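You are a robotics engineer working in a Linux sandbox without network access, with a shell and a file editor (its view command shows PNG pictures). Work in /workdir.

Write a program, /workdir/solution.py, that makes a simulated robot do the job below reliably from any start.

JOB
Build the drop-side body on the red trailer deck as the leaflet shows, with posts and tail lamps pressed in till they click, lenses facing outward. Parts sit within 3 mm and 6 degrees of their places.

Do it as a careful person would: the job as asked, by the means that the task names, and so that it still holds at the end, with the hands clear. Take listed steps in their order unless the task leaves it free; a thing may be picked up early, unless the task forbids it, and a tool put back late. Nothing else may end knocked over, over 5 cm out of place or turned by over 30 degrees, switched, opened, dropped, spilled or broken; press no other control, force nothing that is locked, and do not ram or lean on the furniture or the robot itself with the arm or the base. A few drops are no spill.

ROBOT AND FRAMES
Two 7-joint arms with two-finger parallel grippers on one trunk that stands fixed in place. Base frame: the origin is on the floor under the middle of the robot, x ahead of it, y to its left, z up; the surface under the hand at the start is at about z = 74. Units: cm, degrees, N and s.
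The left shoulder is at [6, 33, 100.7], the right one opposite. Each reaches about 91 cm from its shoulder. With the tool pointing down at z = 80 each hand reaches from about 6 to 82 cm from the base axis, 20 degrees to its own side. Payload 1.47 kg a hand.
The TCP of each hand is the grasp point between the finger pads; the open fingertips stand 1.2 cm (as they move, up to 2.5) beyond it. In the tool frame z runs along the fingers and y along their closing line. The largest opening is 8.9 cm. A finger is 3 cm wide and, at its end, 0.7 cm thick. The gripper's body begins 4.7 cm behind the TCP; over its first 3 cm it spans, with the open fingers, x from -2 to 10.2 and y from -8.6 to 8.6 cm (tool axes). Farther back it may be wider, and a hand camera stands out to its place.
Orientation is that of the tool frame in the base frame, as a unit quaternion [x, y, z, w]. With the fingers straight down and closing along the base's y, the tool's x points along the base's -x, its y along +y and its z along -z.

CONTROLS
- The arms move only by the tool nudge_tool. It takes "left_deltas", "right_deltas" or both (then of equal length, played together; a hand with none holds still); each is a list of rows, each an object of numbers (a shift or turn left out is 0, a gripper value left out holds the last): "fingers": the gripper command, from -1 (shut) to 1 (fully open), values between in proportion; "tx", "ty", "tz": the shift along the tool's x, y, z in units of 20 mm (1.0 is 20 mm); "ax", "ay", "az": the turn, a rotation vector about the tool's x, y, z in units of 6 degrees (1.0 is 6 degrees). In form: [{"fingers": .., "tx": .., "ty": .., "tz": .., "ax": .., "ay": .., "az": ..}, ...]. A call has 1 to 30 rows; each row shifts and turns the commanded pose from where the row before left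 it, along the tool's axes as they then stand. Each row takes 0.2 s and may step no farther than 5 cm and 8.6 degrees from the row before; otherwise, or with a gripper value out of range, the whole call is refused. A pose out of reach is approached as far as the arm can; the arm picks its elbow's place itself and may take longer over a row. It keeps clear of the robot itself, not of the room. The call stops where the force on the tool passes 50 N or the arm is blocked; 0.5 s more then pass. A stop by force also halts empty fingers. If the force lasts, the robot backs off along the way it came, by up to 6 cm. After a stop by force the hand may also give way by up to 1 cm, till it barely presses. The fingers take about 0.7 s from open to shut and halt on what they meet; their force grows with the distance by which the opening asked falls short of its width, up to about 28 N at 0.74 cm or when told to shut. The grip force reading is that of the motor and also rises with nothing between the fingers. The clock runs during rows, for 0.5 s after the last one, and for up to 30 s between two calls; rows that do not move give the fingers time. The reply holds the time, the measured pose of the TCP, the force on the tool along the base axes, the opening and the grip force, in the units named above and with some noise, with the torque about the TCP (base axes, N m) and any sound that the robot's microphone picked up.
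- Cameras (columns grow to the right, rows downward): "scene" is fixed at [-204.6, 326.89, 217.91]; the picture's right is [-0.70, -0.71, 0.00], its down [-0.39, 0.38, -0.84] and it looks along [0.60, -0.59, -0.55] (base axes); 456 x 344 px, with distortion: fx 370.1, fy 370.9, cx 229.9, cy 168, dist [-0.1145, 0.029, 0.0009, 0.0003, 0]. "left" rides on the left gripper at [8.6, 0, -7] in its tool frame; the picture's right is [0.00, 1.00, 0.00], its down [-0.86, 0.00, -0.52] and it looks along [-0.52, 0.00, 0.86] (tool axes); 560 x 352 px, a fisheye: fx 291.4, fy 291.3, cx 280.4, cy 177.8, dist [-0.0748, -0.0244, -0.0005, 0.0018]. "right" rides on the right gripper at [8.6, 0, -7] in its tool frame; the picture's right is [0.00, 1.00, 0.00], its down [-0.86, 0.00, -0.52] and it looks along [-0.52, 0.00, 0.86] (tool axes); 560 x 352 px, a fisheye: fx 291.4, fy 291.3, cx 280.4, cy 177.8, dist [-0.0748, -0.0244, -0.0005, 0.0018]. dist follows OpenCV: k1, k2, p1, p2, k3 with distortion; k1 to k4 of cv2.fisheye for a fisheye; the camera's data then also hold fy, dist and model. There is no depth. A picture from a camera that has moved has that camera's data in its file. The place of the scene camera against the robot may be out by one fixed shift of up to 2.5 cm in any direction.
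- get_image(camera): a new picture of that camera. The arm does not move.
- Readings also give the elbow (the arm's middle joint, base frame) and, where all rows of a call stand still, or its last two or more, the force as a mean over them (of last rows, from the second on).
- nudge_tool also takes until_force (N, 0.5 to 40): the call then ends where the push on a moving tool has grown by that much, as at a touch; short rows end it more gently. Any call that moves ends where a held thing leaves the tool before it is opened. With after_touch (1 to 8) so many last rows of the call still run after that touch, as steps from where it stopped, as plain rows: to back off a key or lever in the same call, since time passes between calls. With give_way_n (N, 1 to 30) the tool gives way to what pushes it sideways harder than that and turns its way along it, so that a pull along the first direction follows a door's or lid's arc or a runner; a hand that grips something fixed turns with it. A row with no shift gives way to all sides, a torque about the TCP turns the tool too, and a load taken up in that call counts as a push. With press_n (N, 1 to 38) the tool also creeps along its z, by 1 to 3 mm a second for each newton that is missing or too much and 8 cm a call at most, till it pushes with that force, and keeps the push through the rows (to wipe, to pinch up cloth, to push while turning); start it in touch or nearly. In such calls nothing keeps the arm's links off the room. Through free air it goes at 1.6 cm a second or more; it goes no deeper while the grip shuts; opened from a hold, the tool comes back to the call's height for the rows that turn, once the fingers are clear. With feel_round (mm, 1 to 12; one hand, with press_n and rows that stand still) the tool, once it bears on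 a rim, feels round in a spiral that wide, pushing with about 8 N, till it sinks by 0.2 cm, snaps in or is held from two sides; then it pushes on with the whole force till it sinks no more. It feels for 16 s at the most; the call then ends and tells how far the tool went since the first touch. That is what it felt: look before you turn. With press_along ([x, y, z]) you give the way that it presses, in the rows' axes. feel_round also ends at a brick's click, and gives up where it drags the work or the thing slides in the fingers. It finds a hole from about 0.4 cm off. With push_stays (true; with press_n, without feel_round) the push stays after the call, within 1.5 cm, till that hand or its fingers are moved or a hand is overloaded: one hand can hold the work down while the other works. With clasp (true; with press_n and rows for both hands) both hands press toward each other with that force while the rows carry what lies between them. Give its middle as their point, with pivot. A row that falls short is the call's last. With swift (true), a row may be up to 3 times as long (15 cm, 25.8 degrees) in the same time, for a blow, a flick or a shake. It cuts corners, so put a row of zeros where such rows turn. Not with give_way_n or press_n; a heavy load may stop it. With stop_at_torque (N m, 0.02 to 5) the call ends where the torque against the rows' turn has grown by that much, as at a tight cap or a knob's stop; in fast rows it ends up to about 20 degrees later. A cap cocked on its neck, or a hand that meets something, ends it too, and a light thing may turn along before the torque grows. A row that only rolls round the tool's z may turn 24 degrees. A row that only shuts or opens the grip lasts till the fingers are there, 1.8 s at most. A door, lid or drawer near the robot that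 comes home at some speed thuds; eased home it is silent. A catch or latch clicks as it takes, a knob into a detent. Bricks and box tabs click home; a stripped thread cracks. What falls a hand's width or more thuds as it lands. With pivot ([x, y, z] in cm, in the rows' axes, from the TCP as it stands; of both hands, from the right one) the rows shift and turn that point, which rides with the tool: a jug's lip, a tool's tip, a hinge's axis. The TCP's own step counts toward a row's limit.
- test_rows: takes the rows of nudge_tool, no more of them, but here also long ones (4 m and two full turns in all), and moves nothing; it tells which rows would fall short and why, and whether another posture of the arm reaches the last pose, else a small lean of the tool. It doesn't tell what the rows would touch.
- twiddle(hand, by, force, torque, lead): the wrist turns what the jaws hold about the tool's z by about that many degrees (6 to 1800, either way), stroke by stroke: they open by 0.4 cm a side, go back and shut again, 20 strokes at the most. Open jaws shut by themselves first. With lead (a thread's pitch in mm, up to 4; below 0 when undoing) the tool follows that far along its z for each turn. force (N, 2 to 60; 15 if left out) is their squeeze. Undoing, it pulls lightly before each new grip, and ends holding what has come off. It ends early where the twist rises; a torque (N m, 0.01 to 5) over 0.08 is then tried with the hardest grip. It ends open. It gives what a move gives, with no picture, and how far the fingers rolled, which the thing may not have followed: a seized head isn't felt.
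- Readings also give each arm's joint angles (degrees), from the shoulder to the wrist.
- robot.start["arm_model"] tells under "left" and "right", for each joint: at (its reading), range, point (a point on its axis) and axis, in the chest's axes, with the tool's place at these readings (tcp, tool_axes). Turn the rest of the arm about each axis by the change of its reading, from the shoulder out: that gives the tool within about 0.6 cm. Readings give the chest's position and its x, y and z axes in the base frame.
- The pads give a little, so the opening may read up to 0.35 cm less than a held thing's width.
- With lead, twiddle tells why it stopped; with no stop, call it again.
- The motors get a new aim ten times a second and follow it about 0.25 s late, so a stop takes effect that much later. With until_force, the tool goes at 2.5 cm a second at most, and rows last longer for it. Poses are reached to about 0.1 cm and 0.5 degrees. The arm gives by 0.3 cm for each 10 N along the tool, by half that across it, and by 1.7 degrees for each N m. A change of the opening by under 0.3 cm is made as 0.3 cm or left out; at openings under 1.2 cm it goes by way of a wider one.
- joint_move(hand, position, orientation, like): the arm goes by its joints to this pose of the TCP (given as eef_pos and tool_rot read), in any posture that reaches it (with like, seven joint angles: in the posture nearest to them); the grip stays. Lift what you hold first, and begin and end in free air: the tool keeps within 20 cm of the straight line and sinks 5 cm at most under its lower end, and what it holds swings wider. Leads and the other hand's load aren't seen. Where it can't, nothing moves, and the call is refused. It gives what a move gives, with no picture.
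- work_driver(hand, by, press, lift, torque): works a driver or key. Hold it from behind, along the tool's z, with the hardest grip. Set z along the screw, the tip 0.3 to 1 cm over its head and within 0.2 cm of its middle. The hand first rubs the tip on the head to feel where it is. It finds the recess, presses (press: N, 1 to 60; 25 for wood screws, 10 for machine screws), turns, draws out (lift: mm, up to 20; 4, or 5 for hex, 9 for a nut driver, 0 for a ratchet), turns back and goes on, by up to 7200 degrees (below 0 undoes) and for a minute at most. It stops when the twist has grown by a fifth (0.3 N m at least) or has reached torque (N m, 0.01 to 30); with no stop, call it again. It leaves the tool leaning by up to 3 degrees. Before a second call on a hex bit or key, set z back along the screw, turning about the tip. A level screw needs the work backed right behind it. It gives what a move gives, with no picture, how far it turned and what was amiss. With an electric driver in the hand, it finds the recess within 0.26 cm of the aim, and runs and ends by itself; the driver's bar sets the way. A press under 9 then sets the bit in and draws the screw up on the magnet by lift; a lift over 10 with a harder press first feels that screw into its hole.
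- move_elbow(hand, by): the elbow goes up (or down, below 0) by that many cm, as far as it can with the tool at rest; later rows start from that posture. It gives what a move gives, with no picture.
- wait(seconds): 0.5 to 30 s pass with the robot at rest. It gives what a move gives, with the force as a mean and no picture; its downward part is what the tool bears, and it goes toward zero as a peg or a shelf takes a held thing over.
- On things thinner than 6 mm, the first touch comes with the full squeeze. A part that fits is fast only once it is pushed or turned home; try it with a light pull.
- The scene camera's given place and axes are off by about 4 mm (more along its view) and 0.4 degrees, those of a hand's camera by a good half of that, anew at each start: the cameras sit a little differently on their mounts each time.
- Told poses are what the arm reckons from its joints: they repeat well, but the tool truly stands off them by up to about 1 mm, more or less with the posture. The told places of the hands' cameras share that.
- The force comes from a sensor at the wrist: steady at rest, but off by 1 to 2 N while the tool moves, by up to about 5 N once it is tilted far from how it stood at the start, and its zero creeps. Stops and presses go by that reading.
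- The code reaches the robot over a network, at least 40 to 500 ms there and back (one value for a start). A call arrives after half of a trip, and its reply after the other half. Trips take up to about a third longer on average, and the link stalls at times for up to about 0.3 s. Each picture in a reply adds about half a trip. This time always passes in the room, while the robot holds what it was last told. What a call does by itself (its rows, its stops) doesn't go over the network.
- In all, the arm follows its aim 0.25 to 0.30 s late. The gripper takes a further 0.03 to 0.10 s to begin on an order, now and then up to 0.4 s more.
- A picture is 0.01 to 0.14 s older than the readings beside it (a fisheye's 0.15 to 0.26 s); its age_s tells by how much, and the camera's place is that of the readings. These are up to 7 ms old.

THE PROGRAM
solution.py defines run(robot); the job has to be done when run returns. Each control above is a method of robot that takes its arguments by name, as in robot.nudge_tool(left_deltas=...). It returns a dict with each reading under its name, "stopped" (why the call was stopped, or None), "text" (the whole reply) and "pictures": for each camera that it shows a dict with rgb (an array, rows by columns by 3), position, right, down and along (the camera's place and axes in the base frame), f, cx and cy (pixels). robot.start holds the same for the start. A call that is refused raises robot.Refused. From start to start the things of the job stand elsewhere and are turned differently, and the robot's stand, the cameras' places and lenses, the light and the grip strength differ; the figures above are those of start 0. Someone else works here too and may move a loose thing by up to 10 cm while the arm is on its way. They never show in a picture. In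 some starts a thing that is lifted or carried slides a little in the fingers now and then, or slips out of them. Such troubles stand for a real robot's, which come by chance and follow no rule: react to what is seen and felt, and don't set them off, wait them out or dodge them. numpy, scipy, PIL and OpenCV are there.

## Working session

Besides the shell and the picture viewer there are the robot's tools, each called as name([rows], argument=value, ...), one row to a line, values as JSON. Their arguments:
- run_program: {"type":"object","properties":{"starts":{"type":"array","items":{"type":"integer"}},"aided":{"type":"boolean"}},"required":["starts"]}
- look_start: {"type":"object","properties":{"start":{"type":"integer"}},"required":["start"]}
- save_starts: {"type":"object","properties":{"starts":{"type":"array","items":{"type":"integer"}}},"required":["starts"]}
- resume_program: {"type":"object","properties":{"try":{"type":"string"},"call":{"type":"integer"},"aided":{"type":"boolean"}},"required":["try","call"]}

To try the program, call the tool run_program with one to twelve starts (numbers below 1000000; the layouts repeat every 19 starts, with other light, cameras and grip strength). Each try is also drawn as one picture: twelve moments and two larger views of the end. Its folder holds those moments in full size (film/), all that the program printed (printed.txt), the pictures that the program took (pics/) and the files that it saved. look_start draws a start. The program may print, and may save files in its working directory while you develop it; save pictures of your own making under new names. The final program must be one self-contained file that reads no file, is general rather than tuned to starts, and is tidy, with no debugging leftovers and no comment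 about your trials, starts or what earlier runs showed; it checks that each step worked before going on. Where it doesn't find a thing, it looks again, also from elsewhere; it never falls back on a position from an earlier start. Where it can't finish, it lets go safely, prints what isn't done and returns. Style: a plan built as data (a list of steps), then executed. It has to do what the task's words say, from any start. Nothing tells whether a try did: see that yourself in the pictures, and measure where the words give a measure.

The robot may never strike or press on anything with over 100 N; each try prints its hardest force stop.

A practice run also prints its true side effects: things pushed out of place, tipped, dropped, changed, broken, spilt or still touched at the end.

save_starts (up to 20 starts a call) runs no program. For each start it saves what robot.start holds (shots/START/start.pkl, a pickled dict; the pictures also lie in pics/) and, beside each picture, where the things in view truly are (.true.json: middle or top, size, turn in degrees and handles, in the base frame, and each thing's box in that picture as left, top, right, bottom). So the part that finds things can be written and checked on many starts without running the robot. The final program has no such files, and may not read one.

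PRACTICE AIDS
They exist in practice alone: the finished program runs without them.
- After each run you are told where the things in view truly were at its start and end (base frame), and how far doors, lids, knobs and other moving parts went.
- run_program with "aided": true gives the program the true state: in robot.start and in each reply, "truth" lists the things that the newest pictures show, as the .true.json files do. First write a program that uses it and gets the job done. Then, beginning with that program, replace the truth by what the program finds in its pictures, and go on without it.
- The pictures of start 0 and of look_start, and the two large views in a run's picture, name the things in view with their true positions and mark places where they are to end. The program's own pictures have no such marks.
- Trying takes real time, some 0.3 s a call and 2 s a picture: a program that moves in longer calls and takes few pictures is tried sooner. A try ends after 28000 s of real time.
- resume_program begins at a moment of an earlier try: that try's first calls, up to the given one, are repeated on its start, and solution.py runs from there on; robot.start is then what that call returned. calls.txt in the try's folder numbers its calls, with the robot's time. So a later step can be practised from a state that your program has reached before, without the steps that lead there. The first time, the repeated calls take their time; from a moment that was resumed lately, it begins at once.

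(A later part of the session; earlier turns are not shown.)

```bash
cd /workdir; cat src/50_bench.py src/60_routes.py src/62_travel.py
```

```text
# ---------------------------------------------------------------- what is where

@dataclass(eq=False)
class Thing:
    """A thing on the bench.  It rides with its parent, if it has one: a holder, the deck or an arm."""
    kind: Kind
    local: np.ndarray
    parent: object = None
    seat: np.ndarray = None  # where it has been fitted
    socket: tuple = None     # the holder and the pose in it that it last left or was about to take
    lost: bool = False

    @property
    def T(self):
        return self.local if self.parent is None else self.parent.T @ self.local

    @property
    def centre(self):
        return carry(self.T, self.kind.shape.centre)

    def put(self, T, parent):
        self.local, self.parent, self.lost = (T if parent is None else inverse(parent.T) @ T), parent, False

    def lose(self):
        """Notes that the thing is no longer where it was."""
        self.put(self.T, None)
        self.seat, self.lost = None, True


class Bench:
    """All that is known of the table and the things on it.  Until seen, its right end and its back count as taken."""

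    def __init__(self, arms):
        self.arms, self.things, self.deck = arms, [], None
        self.clutter = [block(ANY, (-30, 120), (-70, -53), (70, 200)), block(ANY, (86, 120), (-70, 130), (70, 102))]

    @property
    def comb(self):
        return next(thing for thing in self.things if thing.kind is COMB)

    def add(self, kind, T):
        thing = Thing(kind, T)
        self.things += [thing] + [Thing(part, local, thing) for part, local in kind.load]
        return thing

    def family(self, thing):
        return [thing] + [other for other in self.things if other.parent is thing]

    def shape_of(self, thing):
        """The shape of a thing together with all that it bears."""
        return Shape.group([(member.kind.shape, inverse(thing.T) @ member.T) for member in self.family(thing)])

    def others(self, without):
        return [thing for thing in self.things if thing not in without and not thing.lost]

    def solids(self, without=()):
        return Solids.join([TABLE] + [thing.kind.shape.solids.at(thing.T) for thing in self.others(without)])

    def room(self, without=()):
        """All that a hand has to keep clear of, apart from the other hand."""
        fixed = Solids.join([TABLE, Solids.of(self.clutter)])
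        tops = fixed.frames[:, :3, 3] + fixed.halves * UP
        return Body.join([Body(fixed, tops)] + [thing.kind.shape.body.at(thing.T) for thing in self.others(without)])

    def top(self):
        """The height of the highest thing of the kit that stands on the table."""
        standing = [thing for thing in self.others([arm.load for arm in self.arms]) if thing.kind is not LEAFLET]
        return max([TABLE_Z + 10] + [carry(thing.T, thing.kind.shape.body.points)[:, 2].max() for thing in standing])

    def floors(self, point):
        """The heights of the flat tops around a point, on which a part that falls there can come to lie."""
        boards = [thing.kind.shape.solids.subset([0]).at(thing.T) for thing in self.others(()) if not thing.kind.entry]
        return [TABLE_Z] + [board.frames[0, 2, 3] + board.halves[0, 2] for board in boards if board.frames[0, 2, 2] > 0.99
                            and board.gaps(np.array([[point[0], point[1], TABLE_Z]]))[0, 0] < 12]


# ---------------------------------------------------------------- the way of a part to its seat

PASS_COST, REST_COST, DRAG_COST = 20.0, 25.0, 5.0
HARD, DEAREST = 25.0, 200.0
MIDDLE = np.array([46.0, 0.0])


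@dataclass(eq=False)
class Move:
    """One act of one arm: "take", "offer", "rest", "drag" or "seat", with the part at the given pose."""
    act: str
    arm: Arm
    grip: Grip
    place: np.ndarray
    seat: np.ndarray = None


def hover(tool):
    """The pose from which a hand looks before it goes in."""
    return shift(-2, 0, 3) @ tool @ shift(z=-5)


def threshold(tool):
    """The pose from which a hand goes straight in."""
    return tool @ shift(z=-3)


def strains(arm, tools, lift=3.0):
    """How hard it is for the arm to come to each of these poses and to rise from it."""
    tools = np.array(tools).reshape(-1, 4, 4)
    costs, downward = np.full(len(tools), np.inf), tools[:, 2, 2] < 0.1
    tools = tools[downward]
    stages = np.stack([tools, hover(tools), shift(z=lift) @ tools])
    camera_low = np.maximum(0, -tools[:, 2, 0])
    costs[downward] = arm.kinematics.solve(stages)[1].reshape(3, -1).max(axis=0) + 6 * camera_low
    return costs


def has_room(grip, place, room):
    """Whether a hand can come to this grip on a part at this place."""
    tool = place @ grip.tool
    hand = hand_body(grip.opening)
    return not any(body.touches(room) for body in (grip.body.at(place), hand.at(threshold(tool)), hand.at(hover(tool))))


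class Router:
    """Searches for the cheapest moves that bring a part to one of the seats.

    A part goes there in one hand if it can; else it is passed to the other hand or laid down and taken anew.
    """

    def __init__(self, bench, part, seats, shunned=()):
        self.bench, self.part, self.seats, self.shunned = bench, part, seats, shunned
        self.grips, self.room = part.kind.grips, bench.room(without=[part])
        self.verdicts = {}

    def route(self):
        """The cost and the moves; no moves if there is no way."""
        queue, order, reached = [], itertools.count(), set()

        def extend(route, cost, options):
            for extra, moves in options:
                if cost + extra < DEAREST:
                    heapq.heappush(queue, (cost + extra, next(order), route, moves))

        arm = self.part.parent
        extend([], 0.0, self.onward(arm, arm.grip) if isinstance(arm, Arm) else self.takes(self.part.T, self.shunned))
        while queue:
            cost, _, route, moves = heapq.heappop(queue)
            first, last = moves[0], moves[-1]
            state = (last.arm, last.grip.hold) if last.act == "take" else id(last.place)
            if state in reached or not self.is_free(last):
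                continue
            if first.place is None:
                extend(route, cost, self.meetings(*moves))
            elif last.act == "seat":
                return cost, route + moves
            else:
                reached.add(state)
                extend(route + moves, cost, self.onward(last.arm, last.grip) if last.act == "take" else self.takes(last.place))
        return np.inf, []

    def is_free(self, move):
        if move not in self.verdicts:
            self.verdicts[move] = has_room(move.grip, move.place, self.room)
        return self.verdicts[move]

    def takes(self, place, shunned=()):
        return [(strain + grip.cost + 15 * shunned.count(grip), [Move("take", arm, grip, place)]) for arm in self.bench.arms
                for grip, strain in zip(self.grips, strains(arm, [place @ grip.tool for grip in self.grips]))]

    @cached_property
    def seatings(self):
        """For each arm and hold: the ways to seat the part, with their costs."""
        seatings = defaultdict(list)
        for arm, seat in itertools.product(self.bench.arms, self.seats):
            place = self.bench.deck.T @ seat
            tools = place @ np.array([grip.tool for grip in self.grips])
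            lean = np.degrees(np.arccos(np.clip(-tools[:, 2, 2], -1, 1)))
            for grip, cost in zip(self.grips, strains(arm, tools, self.part.kind.entry + 2) + (lean / 12) ** 2):
                if cost < DEAREST:
                    seatings[arm, grip.hold].append((cost, Move("seat", arm, grip, place, seat)))
        return seatings

    def best_seating(self, arm, grip):
        """The cheapest way to seat the part from this grip: a list of one or none."""
        options = sorted(self.seatings[arm, grip.hold], key=lambda option: option[0])
        return list(itertools.islice((option for option in options if self.is_free(option[1])), 1))

    def onward(self, arm, grip):
        """What can follow once this arm holds the part by this grip."""
        options = [(cost, [move]) for cost, move in self.best_seating(arm, grip)]
        options += [(PASS_COST + cost + other.cost, [Move("offer", arm, grip, None), Move("take", arm.partner, other, None), move])
                    for other in self.grips if np.linalg.norm((grip.tool - other.tool)[:3] @ (0, 0, -WRIST, 1)) > 22
                    for cost, move in self.best_seating(arm.partner, other)]
        rests = [Move("rest", arm, twin, place) for twin in self.grips if twin.hold == grip.hold for place in self.rest_places]
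        return options + [(REST_COST + strain, [move])
                          for move, strain in zip(rests, strains(arm, [move.place @ move.grip.tool for move in rests]))]

    def meetings(self, offer, take, seating):
        """These moves at the best place where both hands can hold the part, with the cost: a list of one or none."""
        if not (has_room_beside(offer.grip, take.grip) and has_room_beside(take.grip, offer.grip)):
            return []
        left, right = (carry(move.grip.tool, (0, 0, -WRIST)) for move in sorted((offer, take), key=lambda move: move.arm.hand))
        middle, across = (offer.grip.tool[:3, 3] + take.grip.tool[:3, 3]) / 2, unit(left - right)
        ahead = unit(np.cross(across, (left + right) / 2 - middle))
        upright = inverse(pose(middle, np.c_[ahead, across, np.cross(ahead, across)]))
        places = np.array([shift(x, 0, z) @ turn(y=-roll) @ upright
                           for x in (42, 50, 58) for z in (86, 92, 98, 104) for roll in (0, 25, 50)])
        costs = sum(strains(move.arm, places @ move.grip.tool) for move in (offer, take)) / 2 + 0.2 * (places[:, 2, 3] - 86)
        both = Body.join([self.part.kind.shape.body] + [offer.grip.body, take.grip.body])
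        for i in np.argsort(costs):
            if costs[i] < DEAREST and not both.at(places[i]).touches(self.room, 3.0):
                return [(costs[i], [replace(offer, place=places[i]), replace(take, place=places[i]), seating])]
        return []

    @cached_property
    def rest_places(self):
        """Poses in which the part could be laid down on free spots of the table or of the deck's planks."""
        kind, deck = self.part.kind, self.bench.deck.T
        spots = [np.array([x, y, TABLE_Z]) for x in range(36, 67, 5) for y in range(-30, 31, 5)]
        spots += [carry(deck, (x, 0, 0)) for x in (-8, 0, 8)]
        size = np.linalg.norm(kind.shape.face_points - kind.shape.centre, axis=1).max()
        ring = np.array([(r * np.cos(a), r * np.sin(a), z) for r in np.arange(0, size + 3.5, 1.0)
                         for a in spaced(np.pi, 0.25) for z in (0.5, 3.0)])
        free = (spot for spot in sorted(spots, key=lambda spot: np.linalg.norm(spot[:2] - MIDDLE))
                if not self.room.solids.meet(spot + ring, 0.3))
        return [shift(*spot[:2]) @ turn(z=yaw) @ rest for spot in itertools.islice(free, 2)
                for rest, period in kind.lying(spot[2] + 0.04) for yaw in range(0, period, 30)]


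def has_room_beside(grip, other):
    """Whether a hand can come to one grip of a part while the other hand has the other grip."""
    hand = hand_body(grip.opening)
    return not any(body.touches(other.body) for body in (grip.body, hand.at(threshold(grip.tool)), hand.at(grip.tool @ shift(z=-7))))


def drag_corner(by):
    """A holder is pulled aside first and then nearer, and pushed back the other way round."""
    return by * ((1, 0, 0) if by[0] > 0 else (0, 1, 0))


def drags(bench, holder, shifts):
    """For each of these shifts by which a hand can drag the holder: the move."""
    around, nearby = bench.room(without=bench.family(holder)), bench.room(without=[holder])
    body, grips = bench.shape_of(holder).body, holder.kind.grips
    takes = [(strain + grip.cost, Move("drag", arm, grip, holder.T)) for arm in bench.arms
             for grip, strain in zip(grips, strains(arm, [holder.T @ grip.tool for grip in grips])) if strain < DEAREST]
    takes = [move for _, move in sorted(takes, key=lambda option: option[0]) if has_room(move.grip, move.place, nearby)]
    for by in shifts:
        corner = drag_corner(by)
        way = (by, (by + corner) / 2, corner, corner / 2)
        if not any(body.at(moved(holder.T, stage + 0.7 * UP)).touches(around, 0.4) for stage in way):
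            ends = (replace(take, place=moved(take.place, by)) for take in takes)
            yield from itertools.islice((move for move in ends if has_room(move.grip, move.place, around)
                                         and strains(move.arm, move.place @ move.grip.tool)[0] < DEAREST), 1)


def plan_moves(bench, part, seats, shunned=()):
    """The next moves for a part: its route to a seat or, where that is hard, a drag of the comb that eases it."""
    cost, moves = Router(bench, part, seats, shunned).route()
    comb = bench.comb
    if cost > HARD if part.parent is comb else not moves and not isinstance(part.parent, Arm):
        shifts = sorted((np.array([x, y, 0.0]) for x in range(0, -13, -2) for y in range(-12, 13, 2)), key=np.linalg.norm)
        home = comb.T
        for drag in drags(bench, comb, shifts[1:]):
            toll = DRAG_COST + 4 * distance(home, drag.place)
            if cost - toll < (HARD / 3 if part.parent is comb else DEAREST):
                break
            comb.put(drag.place, None)
            eased = Router(bench, part, seats, shunned).route()[0] + toll
            comb.put(home, None)
            cost, moves = min((cost, moves), (eased, [drag]), key=lambda option: option[0])
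    return moves


# ---------------------------------------------------------------- getting about

TRUNK = Shape.of([block(ANY, (-20, 14), 24, (60, 150))], 4.0).body


def straight(A, B):
    count = 1 + int(max(distance(A, B) / 2.5, angle_between(A, B) / 12))
    return [between(A, B, (i + 1) / count) for i in range(count)]


class Pilot:
    """Takes a hand from place to place without touching anything."""

    def __init__(self, bench):
        self.bench = bench

    def room_for(self, arm):
        return Body.join([self.bench.room(without=[arm.load]), hand_body(round(arm.partner.opening, 1)).at(arm.partner.T), TRUNK])

    @staticmethod
    def aloft(arm, T, height, pull):
        """The pose T, raised till all that the hand bears is at this height, and drawn in to within easy reach."""
        T = moved(T, UP * max(0.0, height - arm.body.at(T).points[:, 2].min()))
        inward = np.array([44 - T[0, 3], 22 * arm.side - T[1, 3], 0])
        poses = [moved(T, unit(inward) * min(by, np.linalg.norm(inward))) for by in pull + np.arange(0, 40, 2)]
        joints, strain = arm.kinematics.solve(poses)
        best = int(np.argmin(np.maximum(strain, 15)))
        return poses[best], joints[best], np.isfinite(strain[best])

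    def ways(self, arm, target):
        """Pairs of poses over the hand and over its target, between which the arm can swing clear of everything."""
        room, body = self.room_for(arm), arm.body
        for pull, rise in sorted(itertools.product((0, 8, 16, 28), (3, 8, 15)), key=sum):
            (first, here, _), (last, there, reached) = (self.aloft(arm, T, self.bench.top() + rise, pull) for T in (arm.aim, target))
            if abs(here - arm.joints).max() > 60:
                here = arm.joints
            swing = arm.kinematics.forward(np.linspace(here, there, 3 + int(abs(there - here).max() / 8)))[0]
            if reached and not (any(body.at(T).touches(room, 1.5) for T in swing[1:])
                                or any(body.at(T).touches(room) for T in straight(arm.aim, first) + straight(target, last))):
                yield first, last

    def travel(self, arm, target):
        """Brings the hand to the target, which lies in free air."""
        near = distance(arm.aim, target) < 12 and angle_between(arm.aim, target) < 20
        if not near or any(arm.body.at(T).touches(self.room_for(arm)) for T in straight(arm.aim, target)):
            for first, last in self.ways(arm, target):
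                if distance(arm.aim, first) > 0.5:
                    arm.slide(first, pace=2.5)
                if arm.swing(last):
                    break
            else:
                raise Trouble("there is no clear way for the %s hand" % arm.hand)
        before = arm.aim
        if distance(before, target) > 0.05 and not arm.slide(target, until_force=7):
            arm.slide(before, pace=2.0)
            raise Trouble("the %s hand met something on its way" % arm.hand)

    def park(self, arm):
        spot = shift(27, 40 * arm.side, 108) @ turn(z=180) @ DOWN
        if distance(arm.T, spot) > 1:
            self.travel(arm, spot)
```

```bash
cd /workdir; cat src/65_scout.py src/70_builder.py
```

```text
# ---------------------------------------------------------------- looking

FROM_ABOVE = ((0, 31), (90, 25), (-90, 25), (-150, 10))  # bearings from the shoulder's side, and leans
RESTING = (0.5, 0.5, 0.03, 0.05, 0.05, 3.0)
ASLANT = ((0, 5), (80, 10))
SURE, LIKELY, FAINT = 0.3, 0.19, 0.04  # merits of a sighting


def gaze(arm, point, span, bearing, lean):
    """The tool's pose from which its camera looks at the point from so far away."""
    tool = turn(z=bearing) @ turn(y=lean) @ DOWN
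    camera = tool @ arm.mount
    return moved(tool, np.asarray(point) - span * camera[:3, 2] - camera[:3, 3])


def level(T, rests):
    """The pose nearest to T in which the thing lies exactly as in one of these rests."""
    rest = min((rest for rest, _ in rests), key=lambda rest: np.linalg.norm(rest[2] - T[2]))
    return pose((T[0, 3], T[1, 3], rest[2, 3]), (turn(z=heading(T @ inverse(rest))) @ rest)[:3, :3])


def square(centre, half):
    return centre[:2] + [(-half, -half), (half, half)]


class Scout:
    """Keeps the bench true to what the cameras show."""

    def __init__(self, bench, pilot):
        self.bench, self.pilot = bench, pilot

    def glance(self, arm, tool):
        """A view from this pose, in which the hand's load counts as part of the fingers."""
        if arm.partner.load is None:
            self.pilot.park(arm.partner)
        if arm.load is None and arm.opening < WIDE_OPEN - 0.5:
            self.pilot.travel(arm, tool)
            arm.set_fingers(WIDE_OPEN)
        self.pilot.travel(arm, tool)
        view = arm.look()
        if arm.load is not None:
            view.fingers = Solids.join([view.fingers, arm.load.kind.shape.solids.at(arm.load.T)])
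        return view

    def look_around(self, arm, point, span, angles=FROM_ABOVE):
        """Views of a point from several sides, each from as near as the hand can get."""
        inward = (arm.kinematics.shoulder - point) * (1, 1, 0)
        body, views = Body.join([arm.body, hand_body(WIDE_OPEN)]), []
        for bearing, lean in angles:
            bearing += np.degrees(np.arctan2(inward[1], inward[0]))
            tools = [gaze(arm, point + pull * unit(inward) + (0, aside, 0), span + back, bearing, lean) for pull, aside, back in
                     sorted(itertools.product(range(0, 31, 3), (0, 6, 12), (0, 5, 10, 16)), key=sum)]
            room = self.bench.room(without=[arm.load])
            free = (tool for tool, strain in zip(tools, arm.kinematics.solve(tools)[1])
                    if strain < 15 and not body.at(tool).touches(room, 4.0))
            with suppress(Trouble):
                views += [self.glance(arm, tool) for tool in itertools.islice(free, 1)]
        return views

    def overview(self, span=44):
        """Views that cover the whole work area."""
        views = []
        for arm in self.bench.arms:
            for x, y, lean in ((66, 36, 22), (58, 8, 31)):
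                with suppress(Trouble):
                    views.append(self.glance(arm, gaze(arm, (x, y * arm.side, TABLE_Z), span, 180, lean)))
        return views

    def locate(self, kind, shape, rests, views, area, without=()):
        """The pose of a thing within the area, or None.  Doubtful sightings get closer looks, which join the views."""
        def sightings(views, area):
            known = self.bench.solids(without=list(without) + [arm.load for arm in self.bench.arms])
            return search(ColourMap(views, known, area), shape, rests, kind.colours) if views else []

        doubted = []
        for fit in sightings(views, area):
            centre = carry(fit.T, shape.centre)
            if fit.merit > SURE:
                return fit.T
            if fit.merit > FAINT and len(doubted) < 3 and all(np.linalg.norm(centre - place) > 5 for place in doubted):
                doubted.append(centre)
                close = self.look_around(self.scout_for(centre), centre, 23, ASLANT)
                views += close
                fit = max([fit] + sightings(close, square(centre, 12)), key=lambda fit: fit.merit)
                if fit.merit > LIKELY:
                    return fit.T
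        return None

    def discover(self, kind, views):
        """Adds a thing of this kind to the bench; the list of views grows if it takes more looks."""
        shape = Shape.group([(kind.shape, np.eye(4))] + [(part.shape, T) for part, T in kind.load])
        for rests, span in ((kind.lying(TABLE_Z)[:1], 38), (kind.lying(TABLE_Z), 50), (kind.lying(TABLE_Z), None)):
            T = self.locate(kind, shape, rests, views, WORK_AREA)
            if T is not None:
                return self.bench.add(kind, level(T, rests))
            views += self.overview(span) if span else []
        raise Impasse("the %s is nowhere to be seen" % kind.name)

    def survey(self, views):
        """Finds the deck, calibrates the cameras on it, and then finds everything else."""
        bench = self.bench
        views += self.overview()
        deck = bench.deck = self.discover(DECK, views)
        close = [view for arm in bench.arms[::-1] for view in self.look_around(arm, deck.T[:3, 3], 29)]
        others = Solids.join([TABLE, DECK.shape.solids.subset(slice(3)).at(deck.T)])
        front = max((deck.T @ side for side in BOTH_SIDES),
                    key=lambda T: verify(LEDGES, T, (0.3, 0.3, 0.03, 0.1, 0.1, 0.5), views + close, others, (5, 3, 2)).support)
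        T, mounts = calibrate(front, close)
        deck.put(T, None)
        for viewer in views + bench.arms:
            viewer.mount = mounts.get(viewer.hand, viewer.mount)
        views += close
        for kind in (COMB, POST_BLOCK, BOW_RACK, POLE_REST):
            self.discover(kind, views)
        bench.add(LEAFLET, find_leaflet(views, bench.solids()).T)
        bench.clutter = find_clutter(views, bench.solids())
        for kind in (TOOLBOX, LAMP, LAMP, EXTINGUISHER, LAMP_BLOCK):
            self.discover(kind, views)
        bench.clutter = find_clutter(views, bench.solids())

    def scout_for(self, point):
        """The arm that is to look at a point: the one that is busy anyway, else the nearer one."""
        return min(self.bench.arms, key=lambda arm: (arm.load is None, np.linalg.norm(arm.kinematics.shoulder - point)))

    def find_again(self, thing):
        """Searches for a thing that has been moved or dropped: first nearby, then all over the table."""
        bench, kind = self.bench, thing.kind
        family, shape = bench.family(thing), bench.shape_of(thing)
        centre = np.r_[thing.centre[:2], TABLE_Z + 2]
        views = self.look_around(self.scout_for(centre), centre, 32, FROM_ABOVE[:3])
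        if thing.socket:
            holder, local = thing.socket
            fit = verify(shape, holder.T @ local, (0.3, 0.3, 0.3, 2, 2, 3), views, bench.solids(), (5, 3, 2))
            if fit.merit > SURE and fit.good(0.6):
                return thing.put(fit.T, holder)
        floors = bench.floors(centre) if kind.entry else [TABLE_Z]
        rests = [rest for height in floors for rest in kind.lying(height)]
        for area, span in ((square(centre, 18), 44), (WORK_AREA, 36), (WORK_AREA, None)):
            T = self.locate(kind, shape, rests, views, area, family)
            if T is not None:
                return thing.put(level(T, rests), None)
            views += self.overview(span) if span else []
        raise Impasse("the %s is nowhere to be seen" % kind.name)

    def refit(self, view, thing, freedom, pivot, reaches=(6, 3, 2)):
        """The fit, in one view, of a thing with all that it bears."""
        partner = next(arm for arm in self.bench.arms if arm.hand != view.hand)
        others = Solids.join([self.bench.solids(without=self.bench.family(thing)), view.fingers, partner.solids])
        return fit_shape(self.bench.shape_of(thing), thing.T, freedom, [(view, others)], reaches, pivot)

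    def confirm(self, view, thing, point):
        """Corrects the pose of a thing on the table around a point of it.  If it is gone, calls the move off."""
        fit = self.refit(view, thing, RESTING, inverse(thing.T) @ pose(point), (12, 6, 3, 2))
        if thing.kind.entry:
            known = Solids.join([self.bench.solids(without=[thing]), view.fingers])
            rest = shift(*-thing.T[:2, 3]) @ thing.T
            rivals = search(ColourMap([view], known, square(point, 5)), thing.kind.shape, [(rest, 360)], thing.kind.colours, 4)
            fit = max([fit] + [rival for rival in rivals if rival.support > fit.support + 0.03 and rival.good()], key=lambda fit: fit.support)
        if not fit.good(0.5):
            thing.lose()
            raise Trouble("the %s was not where it had been" % thing.kind.name)
        before, points = thing.T, thing.kind.shape.face_points
        thing.put(thing.kind.twin_near(fit.T, before), thing.parent)
        if np.linalg.norm(carry(thing.T, points) - carry(before, points), axis=1).max() > 1.0:
            raise Trouble("the %s lies otherwise than it seemed" % thing.kind.name)

    def confirm_part(self, view, part):
        """The same for a part wherever it is: loose, in a holder, on the deck or in the other hand."""
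        if part.parent is None:
            return self.confirm(view, part, part.centre)
        if isinstance(part.parent, Thing):
            self.confirm(view, part.parent, part.centre)
        fit = self.refit(view, part, (0.3, 0.15, 0.05, 0.5, 0.5, 2), pose(part.kind.shape.centre))
        if fit.good(0.4):
            part.put(fit.T, part.parent)
        elif isinstance(part.parent, Thing):
            part.lose()
            raise Trouble("the %s was not in its place" % part.kind.name)

    def confirm_load(self, view, arm):
        """Corrects the pose of a part that has slid between the fingers."""
        part, grip = arm.load, arm.grip
        fit = self.refit(view, part, (0.15, 0.02, 0.15, 0.2, 2.0, 0.2), grip.tool)
        slip = six_of(inverse(part.T @ grip.tool) @ fit.T @ grip.tool)
        share = 1.0 if np.linalg.norm(slip[:3]) > 0.25 or abs(slip[4]) > 2.5 else 0.3
        if fit.good(0.4):
            part.put(part.T @ grip.tool @ twist(share * slip) @ inverse(grip.tool), arm)

    def misfit(self, view, part):
        """How far a part on the deck is off the pose that it should have, in cm and degrees.  Corrects that pose."""
        self.confirm(view, part.parent, part.centre)
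        fit, should = self.refit(view, part, (0.3, 0.3, 0.1, 1.5, 1.5, 2), pose(part.kind.shape.centre)), part.T
        if not fit.good(0.35):
            part.lose()
            raise Trouble("the %s is not in its place" % part.kind.name)
        part.put(fit.T, part.parent)
        return np.linalg.norm(part.centre - carry(should, part.kind.shape.centre)), angle_between(fit.T, should)


# ---------------------------------------------------------------- building

HOME = 0.35  # a part this near to its seat's height is in; one that clicks is on its way once it has sunk so far
CLICK_FORCES = (26, 34)
NEAR_ENOUGH = (0.22, 4.0)  # how far a fitted part may seem to be off, in cm and degrees
ATTEMPTS = 8


class Builder:
    """Carries out the moves of the parts, and checks each."""

    def __init__(self, robot):
        left, right = arms = [Arm(robot, hand) for hand in HANDS]
        left.partner, right.partner = right, left
        self.bench = Bench(arms)
        self.pilot = Pilot(self.bench)
        self.scout = Scout(self.bench, self.pilot)
        self.dragged = np.zeros(3)

    # ---- holding and letting go

    def grasp(self, thing, move):
        """Brings the open hand to its grip and shuts it."""
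        arm, grip = move.arm, move.grip
        if arm.partner.load is None:
            self.pilot.park(arm.partner)
        if abs(arm.opening - grip.opening) > 0.2:
            arm.set_fingers(grip.opening)
        self.pilot.travel(arm, hover(thing.T @ grip.tool))
        self.scout.confirm_part(arm.look(), thing)
        tool = thing.T @ grip.tool
        arrived = arm.slide(threshold(tool), tool, pace=1.0, until_force=7) or distance(arm.T, tool) < 0.25
        if arrived:
            arm.set_fingers(0)
        if not arrived or abs(arm.opening - grip.width) > 0.4:
            self.withdraw(arm, grip.opening)
            raise Trouble("the fingers missed the %s" % thing.kind.name)

    @staticmethod
    def withdraw(arm, opening):
        arm.load = arm.grip = None
        arm.set_fingers(opening)
        arm.slide(threshold(arm.aim), hover(arm.aim), pace=1.5)

    def release(self, arm, parent):
        arm.load.put(arm.load.T, parent)
        self.withdraw(arm, arm.grip.opening)

    @staticmethod
    def adopt(move):
        """Of the symmetric ways to describe how the part is held, takes the one that this move has."""
        arm, part = move.arm, move.arm.load
        part.local, arm.grip = part.kind.twin_near(part.local, inverse(move.grip.tool)), move.grip

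    # ---- the moves

    def take(self, part, move):
        arm, giver = move.arm, part.parent
        self.grasp(part, move)
        part.socket, part.seat = (giver, part.local) if isinstance(giver, Thing) else None, None
        off = six_of(inverse(arm.T) @ part.T @ move.grip.tool) * (1, 0, 1, 0, 1, 0)
        part.put(arm.T @ twist(off) @ inverse(move.grip.tool), arm)
        arm.load, arm.grip = part, move.grip
        if isinstance(giver, Arm):
            self.withdraw(giver, giver.grip.opening)
            self.pilot.park(giver)
        else:
            arm.slide(moved(arm.aim, (part.kind.entry + 1.8 if giver is self.bench.deck else 3.0) * UP), pace=1.0)

    def offer(self, part, move):
        self.pilot.park(move.arm.partner)
        self.pilot.travel(move.arm, move.place @ move.grip.tool)
        self.scout.confirm_load(move.arm.look(), move.arm)

    def rest(self, part, move):
        arm = move.arm
        self.adopt(move)
        self.pilot.park(arm.partner)
        self.pilot.travel(arm, moved(move.place @ inverse(part.local), 2.5 * UP))
        self.scout.confirm_load(arm.look(), arm)
        goal = move.place @ inverse(part.local)
        arm.slide(moved(goal, 1.5 * UP), moved(goal, -0.5 * UP), pace=0.25, until_force=2.5)
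        self.release(arm, None)
        part.put(moved(move.place, -0.04 * UP), None)

    def drag(self, holder, move):
        arm, by = move.arm, move.place[:3, 3] - holder.T[:3, 3]
        self.grasp(holder, move)
        start = arm.aim
        arm.slide(moved(start, drag_corner(by)), moved(start, by), pace=0.5, until_force=12)
        by = (arm.T - start)[:3, 3] * (1, 1, 0)
        holder.put(moved(holder.T, by), None)
        self.dragged += by
        self.withdraw(arm, move.grip.opening)

    def seat(self, part, move):
        arm, deck, entry = move.arm, self.bench.deck, part.kind.entry
        self.adopt(move)
        self.pilot.park(arm.partner)
        for _ in range(3):
            self.pilot.travel(arm, moved(deck.T @ move.seat @ inverse(part.local), (entry + 1.8) * UP))
            view = arm.look()
            self.scout.confirm_load(view, arm)
            self.scout.confirm(view, deck, (deck.T @ move.seat)[:3, 3])
            goal, part.socket = deck.T @ move.seat @ inverse(part.local), (deck, move.seat)
            if self.insert(arm, goal, entry, entry - HOME if part.kind.clicks else HOME):
                break
            arm.slide(moved(arm.aim, (goal[2, 3] + entry + 1.8 - arm.aim[2, 3]) * UP), pace=1.0)
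        else:
            raise Trouble("the %s does not go in" % part.kind.name)
        if part.kind.clicks:
            self.press(arm, CLICK_FORCES)
        self.release(arm, deck)
        part.local = move.seat
        if part.kind.clicks and not arm.clicked:
            self.press_from_above(arm, part)
        self.check_seat(part, move)

    @staticmethod
    def insert(arm, goal, entry, enough):
        """Lowers the part into its socket, feeling for it if it lands on the rim; True if it got low enough."""
        arm.slide(moved(goal, (entry + 1.3) * UP), pace=1.0)
        arm.clicked, height = False, np.inf
        while height - (arm.T[2, 3] - goal[2, 3]) > 0.3:
            arm.slide(moved(arm.aim, (goal[2, 3] - 0.6 - arm.aim[2, 3]) * UP), pace=0.3, until_force=5)
            height = arm.T[2, 3] - goal[2, 3]
            if height > enough:
                arm.slide(still=4, press_n=8, feel_round=4, press_along=[float(x) for x in -arm.T[2, :3]])
            if arm.T[2, 3] - goal[2, 3] <= enough:
                return True
        return False

    @staticmethod
    def press(arm, forces):
        """Pushes down, harder each time, till a click is heard."""
        for force in forces:
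            if not arm.clicked:
                arm.slide(moved(arm.aim, -2.0 * UP), pace=0.15, until_force=force)

    def press_from_above(self, arm, part):
        """Pushes a part home with the shut fingers."""
        top = carry(part.T, part.kind.shape.face_points)[:, 2].max()
        tool = moved(arm.aim, np.r_[part.T[:2, 3], top + 1.5] - carry(arm.aim, (0, 0, fingertip(0))))
        arm.set_fingers(0)
        self.pilot.travel(arm, tool)
        arm.slide(moved(tool, -2.0 * UP), pace=0.3, until_force=5)
        self.press(arm, CLICK_FORCES)
        arm.slide(tool, hover(tool), pace=1.5)

    def check_seat(self, part, move):
        """Counts the part as fitted if it has clicked, or if the camera shows it in its place."""
        arm = move.arm
        if not (part.kind.clicks and arm.clicked):
            shifted, turned = self.scout.misfit(arm.look(), part)
            if shifted > NEAR_ENOUGH[0] or turned > NEAR_ENOUGH[1]:
                raise Trouble("the %s does not sit right" % part.kind.name)
        part.local = part.seat = move.seat

    # ---- the plan

    def open_seats(self, step):
        return [seat for seat in step.seats if not any(thing.seat is seat for thing in self.bench.things)]

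    def next_moves(self, step, shunned):
        """The part of this step that is to be moved next, and its moves."""
        loose = [thing for thing in self.bench.things if thing.kind is step.kind and thing.seat is None]
        for part in sorted(loose, key=lambda part: (not isinstance(part.parent, Arm), part.T[0, 3])):
            moves = plan_moves(self.bench, part, self.open_seats(step), shunned)
            if moves:
                return part, moves
        raise Impasse("no hand can bring a %s to its place" % step.kind.name)

    def persist(self, work, attempts=ATTEMPTS):
        """Does a piece of work, beginning anew after each trouble."""
        for _ in range(attempts):
            try:
                for thing in self.bench.things:
                    if thing.lost:
                        self.scout.find_again(thing)
                return work()
            except Trouble as trouble:
                reason = str(trouble)
                print("Trying again:", reason)
        raise Impasse(reason)

    def fit_part(self, step, shunned):
        """Fits one more part of the step."""
        wanting = len(self.open_seats(step))
        while len(self.open_seats(step)) >= wanting:
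            part, moves = self.next_moves(step, shunned)
            for move in moves:
                shunned.append(move.grip)
                getattr(self, move.act)(self.bench.comb if move.act == "drag" else part, move)
                shunned.pop()

    def return_comb(self):
        """Pushes the comb back to about where it stood."""
        while np.linalg.norm(self.dragged) > 2.5:
            shifts = [np.array([x, y, 0.0]) for x in range(0, 15) for y in range(-14, 15)]
            shifts = sorted((by for by in shifts if np.linalg.norm(self.dragged + by) < np.linalg.norm(self.dragged) - 1),
                            key=lambda by: np.linalg.norm(self.dragged + by))
            move, before = next(drags(self.bench, self.bench.comb, shifts), None), np.linalg.norm(self.dragged)
            if move is None:
                return
            self.drag(self.bench.comb, move)
            if np.linalg.norm(self.dragged) > before - 0.5:
                raise Trouble("the comb does not go back")

    def carry_out(self, step):
        while self.open_seats(step):
            self.persist(partial(self.fit_part, step, []))
        if not any(thing.parent is self.bench.comb for thing in self.bench.things):
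            with suppress(Impasse):
                self.persist(self.return_comb, 3)

    def stand_back(self):
        """Lays down whatever a hand still holds, and takes both hands away."""
        for arm in self.bench.arms:
            with suppress(Trouble):
                if arm.load is not None:
                    router = Router(self.bench, arm.load, [])
                    rests = (moves[0] for cost, moves in sorted(router.onward(arm, arm.grip), key=lambda option: option[0]))
                    for move in itertools.islice(filter(router.is_free, rests), 1):
                        self.rest(arm.load, move)
            with suppress(Trouble):
                if arm.load is not None:
                    arm.slide(moved(arm.aim, (TABLE_Z - arm.aim[2, 3]) * UP), pace=0.5, until_force=3)
                    self.release(arm, None)
            with suppress(Trouble):
                self.pilot.park(arm)


def run(robot):
    builder = Builder(robot)
    views = [View(arm.hand, robot.start["pictures"][arm.hand], arm.T, arm.mount, arm.balance)
             for arm in builder.bench.arms]
    try:
        builder.scout.survey(views)
        for step in PLAN:
            builder.carry_out(step)
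    except (Impasse, Trouble, robot.Refused) as reason:
        print("Stopped: %s." % reason)
    builder.stand_back()
    for step in PLAN:
        if builder.open_seats(step):
            print("Not done: %d x %s." % (len(builder.open_seats(step)), step.kind.name))
```

```bash
cd /workdir; cat dev/trace.py dev/lg.py dev/lib2.py dev/y15.py dev/y14.py dev/y3.py dev/ed.py; ls runs; df -h . | tail -1
```

```text
import pickle, time, traceback, os
np.set_printoptions(precision=2,suppress=True,linewidth=190)
LOG=open('log.txt','w',buffering=1); T0=time.time(); COUNT={'call':0,'pic':0}; CTX={}
def log(*a): print(*a,file=LOG)
def f2(v): return '['+' '.join('%.2f'%x for x in v)+']'
def wrap(cls,name,before=None,after=None):
    raw=cls.__dict__[name] if isinstance(cls,type) else globals()[name]; old=raw.__func__ if isinstance(raw,staticmethod) else raw
    def new(*a,**k):
        c=before(*a,**k) if before else None
        r=old(*a,**k)
        if after: after(r,c,*a,**k)
        return r
    if isinstance(cls,type): setattr(cls,name,staticmethod(new) if isinstance(raw,staticmethod) else new)
    else: globals()[name]=new
def _call(self,control,**arguments):
    COUNT['call']+=1
    try: reply=control(**arguments)
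    except self.robot.Refused as e: log('   REFUSED',self.hand,str(e)[:200]); raise
    CTX['reply']=reply
    try: _oldcall(self,lambda **k:reply)
    except Trouble: state(self,'DROP',self.T); raise
_oldcall=Arm._call; Arm._call=_call
def brief(t): return (t or '').replace('the force on the tool changed by as much as was asked; the commanded pose now lies on the row\'s line, as far along as the tool got','UF').replace(' hand)',')').replace('the commanded pose','cp')[:230]
def state(a,tag,goal):
    r=CTX.get('reply',{}); log('   #%d t%.0f'%(COUNT['call'],r.get('clock',0)),a.hand[0],tag,f2(a.T[:3,3]),'e',f2(a.T[:3,3]-goal[:3,3]),'%.1f'%angle_between(a.T,goal),'F',np.round(a.force,0),'w%.2f'%a.opening,brief(a.stopped),r.get('heard') or '')
wrap(Arm,'slide',lambda a,*t,**k:a.aim,lambda r,c,a,*t,**k:state(a,'slide'+''.join(' %s%s'%(n[0],v) for n,v in k.items() if n in('until_force','press_n')),t[-1] if t else c))
wrap(Arm,'swing',None,lambda r,c,a,t:state(a,'swing' if r else 'SWINGFAIL',t))
wrap(Arm,'set_fingers',None,lambda r,c,a,o:state(a,'fing%.1f'%o,a.aim))
def _look(r,c,a):
    COUNT['call']+=1; COUNT['pic']+=1; r.name='%03d'%COUNT['pic']; d=dict(r.__dict__); d['image']=r.image.astype(np.float16); b=CTX.get('bench')
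    if b: d['things']=[(t.kind.name,t.T,type(t.parent).__name__) for t in b.things if not t.lost]; d['grip']=a.grip and a.grip.tool; d['partner']=(a.partner.T,a.partner.opening)
    pickle.dump(d,open('v_%s.pkl'%r.name,'wb')); log('   #%d look'%COUNT['call'],a.hand[0],r.name)
wrap(Arm,'look',None,_look)
wrap(Scout,'refit',None,lambda f,c,s,view,thing,freedom,pivot,*a:log('  fit',thing.kind.name,f2(six_of(inverse(thing.T@pivot)@f.T@pivot)),'%.2f %.0f'%(f.support,f.amount)))
wrap(None,'search',None,lambda f,c,cm,shape,rests,colours,*a:log('  search',colours,' '.join('%.2f'%x.merit for x in f[:3]),f2(f[0].T[:3,3]),'%.0f'%heading(f[0].T)) if f and not a else None)
wrap(Scout,'misfit',None,lambda r,c,*a:log('  misfit %.2f %.1f'%r))
wrap(Scout,'find_again',lambda s,t:log('  FIND AGAIN',t.kind.name))
def _snap(tag):
    b=CTX['bench']; idx={id(t):i for i,t in enumerate(b.things)}
    pickle.dump(dict(things=[(t.kind.name,t.local,t.parent.hand if isinstance(t.parent,Arm) else idx.get(id(t.parent)),None if t.seat is None else [(i,j) for i,st in enumerate(PLAN) for j,s in enumerate(st.seats) if s is t.seat][0]) for t in b.things],clutter=b.clutter,
        arms=[(a.mount,a.aim,a.balance,None if a.grip is None else a.load.kind.grips.index(a.grip),a.told_mount) for a in b.arms],start=CTX['start'],dragged=CTX['builder'].dragged,extra=[(t.lost,t.socket and (idx[id(t.socket[0])],t.socket[1])) for t in b.things]),open('s_%04d.pkl'%COUNT['call'],'wb'))
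for _n in('take','offer','rest','drag','seat'):
    wrap(Builder,_n,(lambda n:lambda s,p,m:log('%s %s %s lean %.0f at %s real %.0f'%(n.upper(),p.kind.name,m.arm.hand,np.degrees(np.arccos(np.clip(-(m.place@m.grip.tool)[2,2],-1,1))),f2(m.place[:3,3]),time.time()-T0)))(_n))
wrap(Builder,'next_moves',lambda s,*a:(_snap(''),log('== resume at',COUNT['call'])))
wrap(Scout,'find_again',lambda s,*a:(_snap(''),log('== resume at',COUNT['call'])))
wrap(Builder,'insert',None,lambda r,c,arm,goal,*a:log('  inserted',r,f2(arm.T[:3,3]-goal[:3,3])))
_oldinit=Trouble.__init__
def _tinit(self,*a): log('  TROUBLE',*a); _oldinit(self,*a)
Trouble.__init__=_tinit
def _init(r,c,s,robot):
    CTX['bench']=s.bench; CTX['builder']=s
wrap(Builder,'__init__',None,_init)
KINDS={k.name:k for k in (DECK,COMB,POST_BLOCK,BOW_RACK,POLE_REST,LEAFLET,TOOLBOX,LAMP,EXTINGUISHER,LAMP_BLOCK,POST,BOW,POLE,SIDE_PANEL,TAILGATE,HEADBOARD)}
_run=run
def run(robot):
    if 'arm_model' in robot.start and robot.start['clock']<0.01:
        CTX['start']={k:({h:{q:(x[::64,::64] if q=='rgb' else x) for q,x in p.items()} for h,p in v.items()} if k=='pictures' else v) for k,v in robot.start.items()}
    else:
        d=pickle.load(open(open('/workdir/dev/resume.txt').read().strip(),'rb')); CTX['start']=d['start']; now=robot.start; real=robot
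        class Rb:
            start=d['start']
            def __getattr__(s,k): return getattr(real,k)
        robot=Rb()
        def restore(self,views):
            b=self.bench; b.clutter=d['clutter']; b.things=[Thing(KINDS[n],l) for n,l,_,_ in d['things']]; b.deck=b.things[0]; CTX['builder'].dragged=d['dragged']
            for t,(_,_,p,seat) in zip(b.things,d['things']):
                t.parent=None if p is None else b.arms[HANDS.index(p)] if isinstance(p,str) else b.things[p]; t.seat=None if seat is None else PLAN[seat[0]].seats[seat[1]]
                if isinstance(p,str): t.parent.load=t
            for t,(lost,so) in zip(b.things,d['extra']): t.lost=lost; t.socket=so and (b.things[so[0]],so[1])
            for a,(m,aim,bal,g,tm) in zip(b.arms,d['arms']):
                a.read(now); a.mount,a.aim,a.balance,a.told_mount=m,aim,bal,tm; a.grip=None if g is None else a.load.kind.grips[g]
            COUNT['call']=int(open('/workdir/dev/resume.txt').read().strip()[-8:-4])
        Scout.survey=restore
    try: _run(robot)
    except Exception: log(traceback.format_exc()); print(traceback.format_exc()[-600:])
    import resource; log('END real %.0f cpu %.0f mem %d'%(time.time()-T0,time.process_time(),resource.getrusage(resource.RUSAGE_SELF).ru_maxrss/1024))
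import sys,glob,re
# compact log: one line per move
f=glob.glob(f'/workdir/runs/{sys.argv[1]}*/log.txt')[0]; L=open(f).read().split('\n'); out=[]; cur=''
a=int(sys.argv[2]) if len(sys.argv)>2 else 0; b=int(sys.argv[3]) if len(sys.argv)>3 else 1e9; call=0
def n(s): return s.replace('0.','.').replace('-.00','0').replace(' .00',' 0').replace('[.00','[0')
for l in L:
    m=re.match(r'   #(\d+)',l)
    if m: call=int(m.group(1))
    if not a<=call<=b: continue
    if re.match(r'[A-Z]{3,} ',l) or l.startswith('Trace'):
        out.append(cur); cur=f'{call} '+re.sub(r' at \[(\d+)\.\d+ (-?\d+)\.\d+ .*',r'@\1,\2',l).replace(' lean ','/').replace(' left',' L').replace(' right',' R'); continue
    if 'resume at' in l: continue
    if m:
        if ' look ' in l: cur+=' <%s>'%l.split()[-1]; continue
        q=re.match(r'   #\d+ t\d+ (\w) (.*?) \[(.*?)\] e \[(.*?)\] ([\d.]+) F \[(.*?)\] w([\d.]+) (.*)',l); tag,tail=q.group(2),q.group(8).strip()
        tail=re.sub(r'stopped in row \d+ \(\w+\): ','',tail).replace('; cp is now the measured one','').replace('it sank and bears again, or is held from two sides','sank')
        F=[float(x) for x in q.group(6).split()]; e=[float(x) for x in q.group(4).split()]
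        if tag=='fing0.0': cur+=' w'+q.group(7)+(' '+tail if tail else '')
        elif tail or 'FAIL' in tag or max(map(abs,F))>4 or max(map(abs,e))>.3: cur+=f" {tag.replace('slide ','')}:{n('['+q.group(4)+']')}"+(f'F{[round(x) for x in F]}' if max(map(abs,F))>4 else '')+(tail if tail!='UF' else '')
        continue
    l=l.strip()
    if l.startswith('fit'):
        q=re.match(r'fit (.*?) \[(.*?)\] ([\d.]+) (\d+)',l); v=[float(x) for x in q.group(2).split()]
        cur+=' %s(%s %s|%s)'%(q.group(1).split()[-1][:4],n(' '.join('%.2f'%x for x in v[:3])),'%.1f'%max(v[3:],key=abs),q.group(3)[1:])
    elif l.startswith('inserted'): cur+=' IN'+n(l[13:]) if 'True' in l else ' NOTIN'+n(l[14:])
    else: cur+=' | '+l
out.append(cur); print('\n'.join(out))
import glob,pickle,sys,time,json
sys.path.insert(0,'/workdir/dev')
import und
from und import load,save,grid
for _f in sorted(glob.glob('/workdir/src/*.py')): exec(compile(open(_f).read(),_f,'exec'))
np.set_printoptions(precision=2,suppress=True,linewidth=190)
def ldv(f):
    v=View.__new__(View); d=load(f); d={k:x for k,x in d.items() if k not in('fingers','clear','likeness')}; v.__dict__.update(d); v.image=v.image.astype(np.float32); return v
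CAL=load('/workdir/dev/cal19b.pkl')
def views_of(s):
    d=glob.glob(f'/workdir/runs/01[12]_start{s}')[0]; vs=[ldv(f) for f in sorted(glob.glob(d+'/v_*.pkl'))]
    for v in vs: v.mount=CAL[s][1][v.hand]
    return vs
def tt(n,s):
    out=[]
    for c in('left','right','scene'):
        for t in json.load(open(f'/workdir/shots/{s}/pics/000_{c}.true.json'))['things']:
            if t['name']==n and not any(np.allclose(t['centre'],o['centre']) for o in out): out.append(t)
    return out
def show(v,box=None,s=2,g=.75,marks=None):
    im=(255*np.clip(v.image/255,0,1)**g).astype(np.uint8)
    im=cv2.resize(im,None,fx=s,fy=s,interpolation=cv2.INTER_CUBIC)
    for pts,c in marks or []:
        px,ins=v.pixels(pts)
        for p in px[ins]:
            x,y=np.rint((p+.5)*s-.5).astype(int); im[y:y+1+(s>=2),x:x+1+(s>=2)]=c
    if box is not None:
        if len(box)==3:
            c=v.pixels(np.array(box[0],float))[0]; x=int(np.clip(c[0]-box[1]/2,0,560-box[1])); y=int(np.clip(c[1]-box[2]/2,0,352-box[2])); box=(x,y,x+box[1],y+box[2])
        im=im[int(box[1]*s):int(box[1]*s)+int((box[3]-box[1])*s),int(box[0]*s):int(box[0]*s)+int((box[2]-box[0])*s)]
    im=np.ascontiguousarray(im[::-1,::-1]); cv2.putText(im,str(getattr(v,'name','')),(5,16),0,0.55,(255,255,0),1); return im
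def edge_marks(view,shape,T,others):
    e=expected_edges(view,shape,T,others)
    if not len(e.points): return []
    rays,trust=match_edges(view,e,T,2); err=edge_errors(view,e,T,rays)[0]; ok=(trust>.3)&(abs(err)<1.2); P=carry(T,e.points)
    return [(P[ok],(0,255,0)),(P[~ok],(255,0,255))]
def tile(ims,cols,out='/workdir/v/a.png'):
    h=max(i.shape[0] for i in ims); w=max(i.shape[1] for i in ims); M=np.zeros(((len(ims)+cols-1)//cols*h,cols*w,3),np.uint8)
    for k,i in enumerate(ims): M[k//cols*h:k//cols*h+i.shape[0],k%cols*w:k%cols*w+i.shape[1]]=i
    save(out,M)
def rect(view,F,ur,vr,ppc,gamma=1.0):
    a=np.arange(ur[0],ur[1],1/ppc); b=np.arange(vr[0],vr[1],1/ppc)
    P=F[:3,3]+a[None,:,None]*F[:3,0]+b[:,None,None]*F[:3,1]
    m=view.pixels(P)[0].astype(np.float32)
    im=cv2.remap(view.image,m,None,cv2.INTER_CUBIC); im=(255*np.clip(im/255,0,1)**gamma).astype(np.uint8)
    return grid(im,ur,vr,ppc)
def edge_table(shape,sights,minn=8):
    """sights: (view, T, others)"""
    rows={}
    for v,T,o in sights:
        e=expected_edges(v,shape,T,o)
        if not len(e.points): continue
        r,tr=match_edges(v,e,T,3); err,sl,_=edge_errors(v,e,T,r); sl=sl@T[:3,:3]
        for p,w,r,s,t in zip(e.points,e.ways,err,sl,tr):
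            if t<.3 or abs(r)>3: continue
            a=int(np.argmax(abs(w))); k=(a,)+tuple(np.round(np.delete(p,a),2)); rows.setdefault(k,[]).append(np.r_[np.delete(s,a),r])
    for k in sorted(rows):
        A=np.array(rows[k])
        if len(A)<minn: continue
        d=-np.linalg.solve(A[:,:2].T@A[:,:2]+np.eye(2)*50,A[:,:2].T@A[:,2]); print('xyz'[k[0]],np.array(k[1:]),len(A),'->',np.array(k[1:])+d)
def campose(pic): return camera_pose(pic)
def toolpose(st,h): return pose(st[h+'_eef_pos'],Rotation.from_quat(st[h+'_tool_rot']).as_matrix())
def V(n,h,run='005_start3'):
    st=load('/workdir/shots/3/start.pkl'); M=inverse(toolpose(st,h))@campose(st['pictures'][h]); pic=load(f'/workdir/runs/{run}/snap_{n}.pkl')['pic']
    v=View(h,pic,campose(pic)@inverse(M),load('/workdir/dev/cal3.pkl')[0][h],white_balance(st['pictures'][h]['rgb'])); v.name=n; return v
def oth(v,extra=[]): return Solids.join([TABLE,v.fingers]+extra)
def smooth_support(shape,T,v,o):
    e=expected_edges(v,shape,T,o)
    if not len(e.points): return 0,0
    r,tr=match_edges(v,e,T,3); err=edge_errors(v,e,T,r)[0]
    return float(e.weights@(np.minimum(1.5*tr,1)/(1+(err/.8)**2))),float(e.weights.sum())
def tune(make,par,groups,free,steps=(.08,.04,.02),fixed=()):
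    """groups: [ [T, views, extra] ]; coordinate descent over the sizes"""
    def cost(par,keep=False):
        S,off=make(**par); a=b=0
        for g in groups:
            sights=[(v,oth(v,g[2])) for v in g[1]]; T0=g[0]@off
            T=fit_shape(S,T0,free,sights,(3,2),level_pivot(S,T0)).T
            if keep: g.append(T) if len(g)==3 else g.__setitem__(3,T)
            for v,o in sights: x,y=smooth_support(S,T,v,o); a+=x; b+=y
        return a/b
    best=cost(par); print('start %.3f'%best)
    for st in steps:
        for k in par:
            if k in fixed: continue
            for d in(st,-st):
                moved_=False
                while True:
                    q=dict(par); q[k]=round(par[k]+d,3); c=cost(q)
                    if c>best+.001: best,par,moved_=c,q,True
                    else: break
                if moved_: break
        print('%.3f'%best,par)
    cost(par,True); return make(**par)[0]
from lib2 import *
KINDS={k.name:k for k in (DECK,COMB,POST_BLOCK,BOW_RACK,POLE_REST,LEAFLET,TOOLBOX,LAMP,EXTINGUISHER,LAMP_BLOCK,POST,BOW,POLE,SIDE_PANEL,TAILGATE,HEADBOARD)}
run='/workdir/runs/017_start3'; ims=[]
for i in (52,70,71,72):
    v=ldv(f'{run}/v_{i:03d}.pkl'); w=ldv(f'{run}/v_{min(i,70):03d}.pkl')
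    T=[T for n,T,p in w.things if n=='panel comb'][0]; o=Solids.join([TABLE,v.fingers]+[KINDS[n].shape.solids.at(t) for n,t,p in w.things if t is not T])
    ims.append(show(v,(100,60,460,300),2.2,marks=edge_marks(v,COMB.shape,T,o)))
tile(ims,2)
from lib2 import *
KINDS={k.name:k for k in (DECK,COMB,POST_BLOCK,BOW_RACK,POLE_REST,LEAFLET,TOOLBOX,LAMP,EXTINGUISHER,LAMP_BLOCK,POST,BOW,POLE,SIDE_PANEL,TAILGATE,HEADBOARD)}
run='/workdir/runs/016_start3'; groups=[]
for ids in ((15,16,25,26),(27,),(28,)):
    vs=[ldv(f'{run}/v_{i:03d}.pkl') for i in ids]; v=vs[-1]
    T=[T for n,T,p in v.things if n=='fire extinguisher'][0]
    if ids==(28,): T=moved(T,.2*UP)
    groups.append([T,vs,[KINDS[n].shape.solids.at(t) for n,t,p in v.things if n!='fire extinguisher']])
def make(r,b0,b1,h1,r2,h2,r3,h3,r4,h4):
    return Shape.of([rod(RED,r,(0,b0)),rod(STEEL,r+.01,(b0,b1)),rod(RED,r,(b1,h1)),rod(RED,r2,(h1,h2)),rod(RED,r3,(h2,h3)),rod(BLACK,r4,(h3,h4))],.1),np.eye(4)
par=dict(r=.67,b0=1.15,b1=2.28,h1=3.1,r2=.56,h2=3.4,r3=.38,h3=3.65,r4=.28,h4=4.28)
S=tune(make,par,groups,(.2,.2,.03,.3,.3,.01),steps=(.1,.05,.025),fixed=('h4',))
ims=[]
for g in groups:
    T=g[3]; print(T[:3,3])
    for v in g[1]: ims.append(show(v,(carry(T,S.centre),100,110),4,marks=edge_marks(v,S,T,oth(v,g[2]))))
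tile(ims[2:],4)
from lib2 import *
KINDS={k.name:k for k in (DECK,COMB,POST_BLOCK,BOW_RACK,POLE_REST,LEAFLET,TOOLBOX,LAMP,EXTINGUISHER,LAMP_BLOCK,POST,BOW,POLE,SIDE_PANEL,TAILGATE,HEADBOARD)}
run='/workdir/runs/'+sys.argv[1]; kind=KINDS[sys.argv[2]]; ims=[]; S=int(sys.argv[3])
for i in map(int,sys.argv[4:]):
    v=ldv(f'{run}/v_{i:03d}.pkl')
    T=min([T for n,T,p in v.things if n==kind.name],key=lambda T:np.linalg.norm(T[:3,3]-v.tool[:3,3]))
    o=Solids.join([TABLE,v.fingers]+[KINDS[n].shape.solids.at(t) for n,t,p in v.things if t is not T])
    box=(carry(T,kind.shape.centre),520//S,400//S)
    ims.append(show(v,box,S,marks=edge_marks(v,kind.shape,T,o)))
tile(ims,3)
def sub(p,*pairs):
    p='/workdir/'+p; s=open(p).read()
    for a,b in pairs:
        assert a in s,a
        s=s.replace(a,b)
    open(p,'w').write(s)
def between_marks(p,a,b,new):
    p='/workdir/'+p; s=open(p).read(); i=s.index(a); j=s.index(b,i) if b else len(s)
    open(p,'w').write(s[:i]+new+s[j:])
002_start3
003_start3
004_start3
005_start3
006_start3
007_start3
008_start3
009_start3
010_start3
011_start0
011_start1
011_start2
011_start3
011_start4
011_start5
011_start6
011_start7
011_start8
011_start9
012_start10
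012_start11
012_start12
012_start13
012_start14
012_start15
012_start16
012_start17
012_start18
013_start3
014_start3
015_start3
016_start3
017_start3
/dev/vda        252G  2.4G   79G   3% /
```

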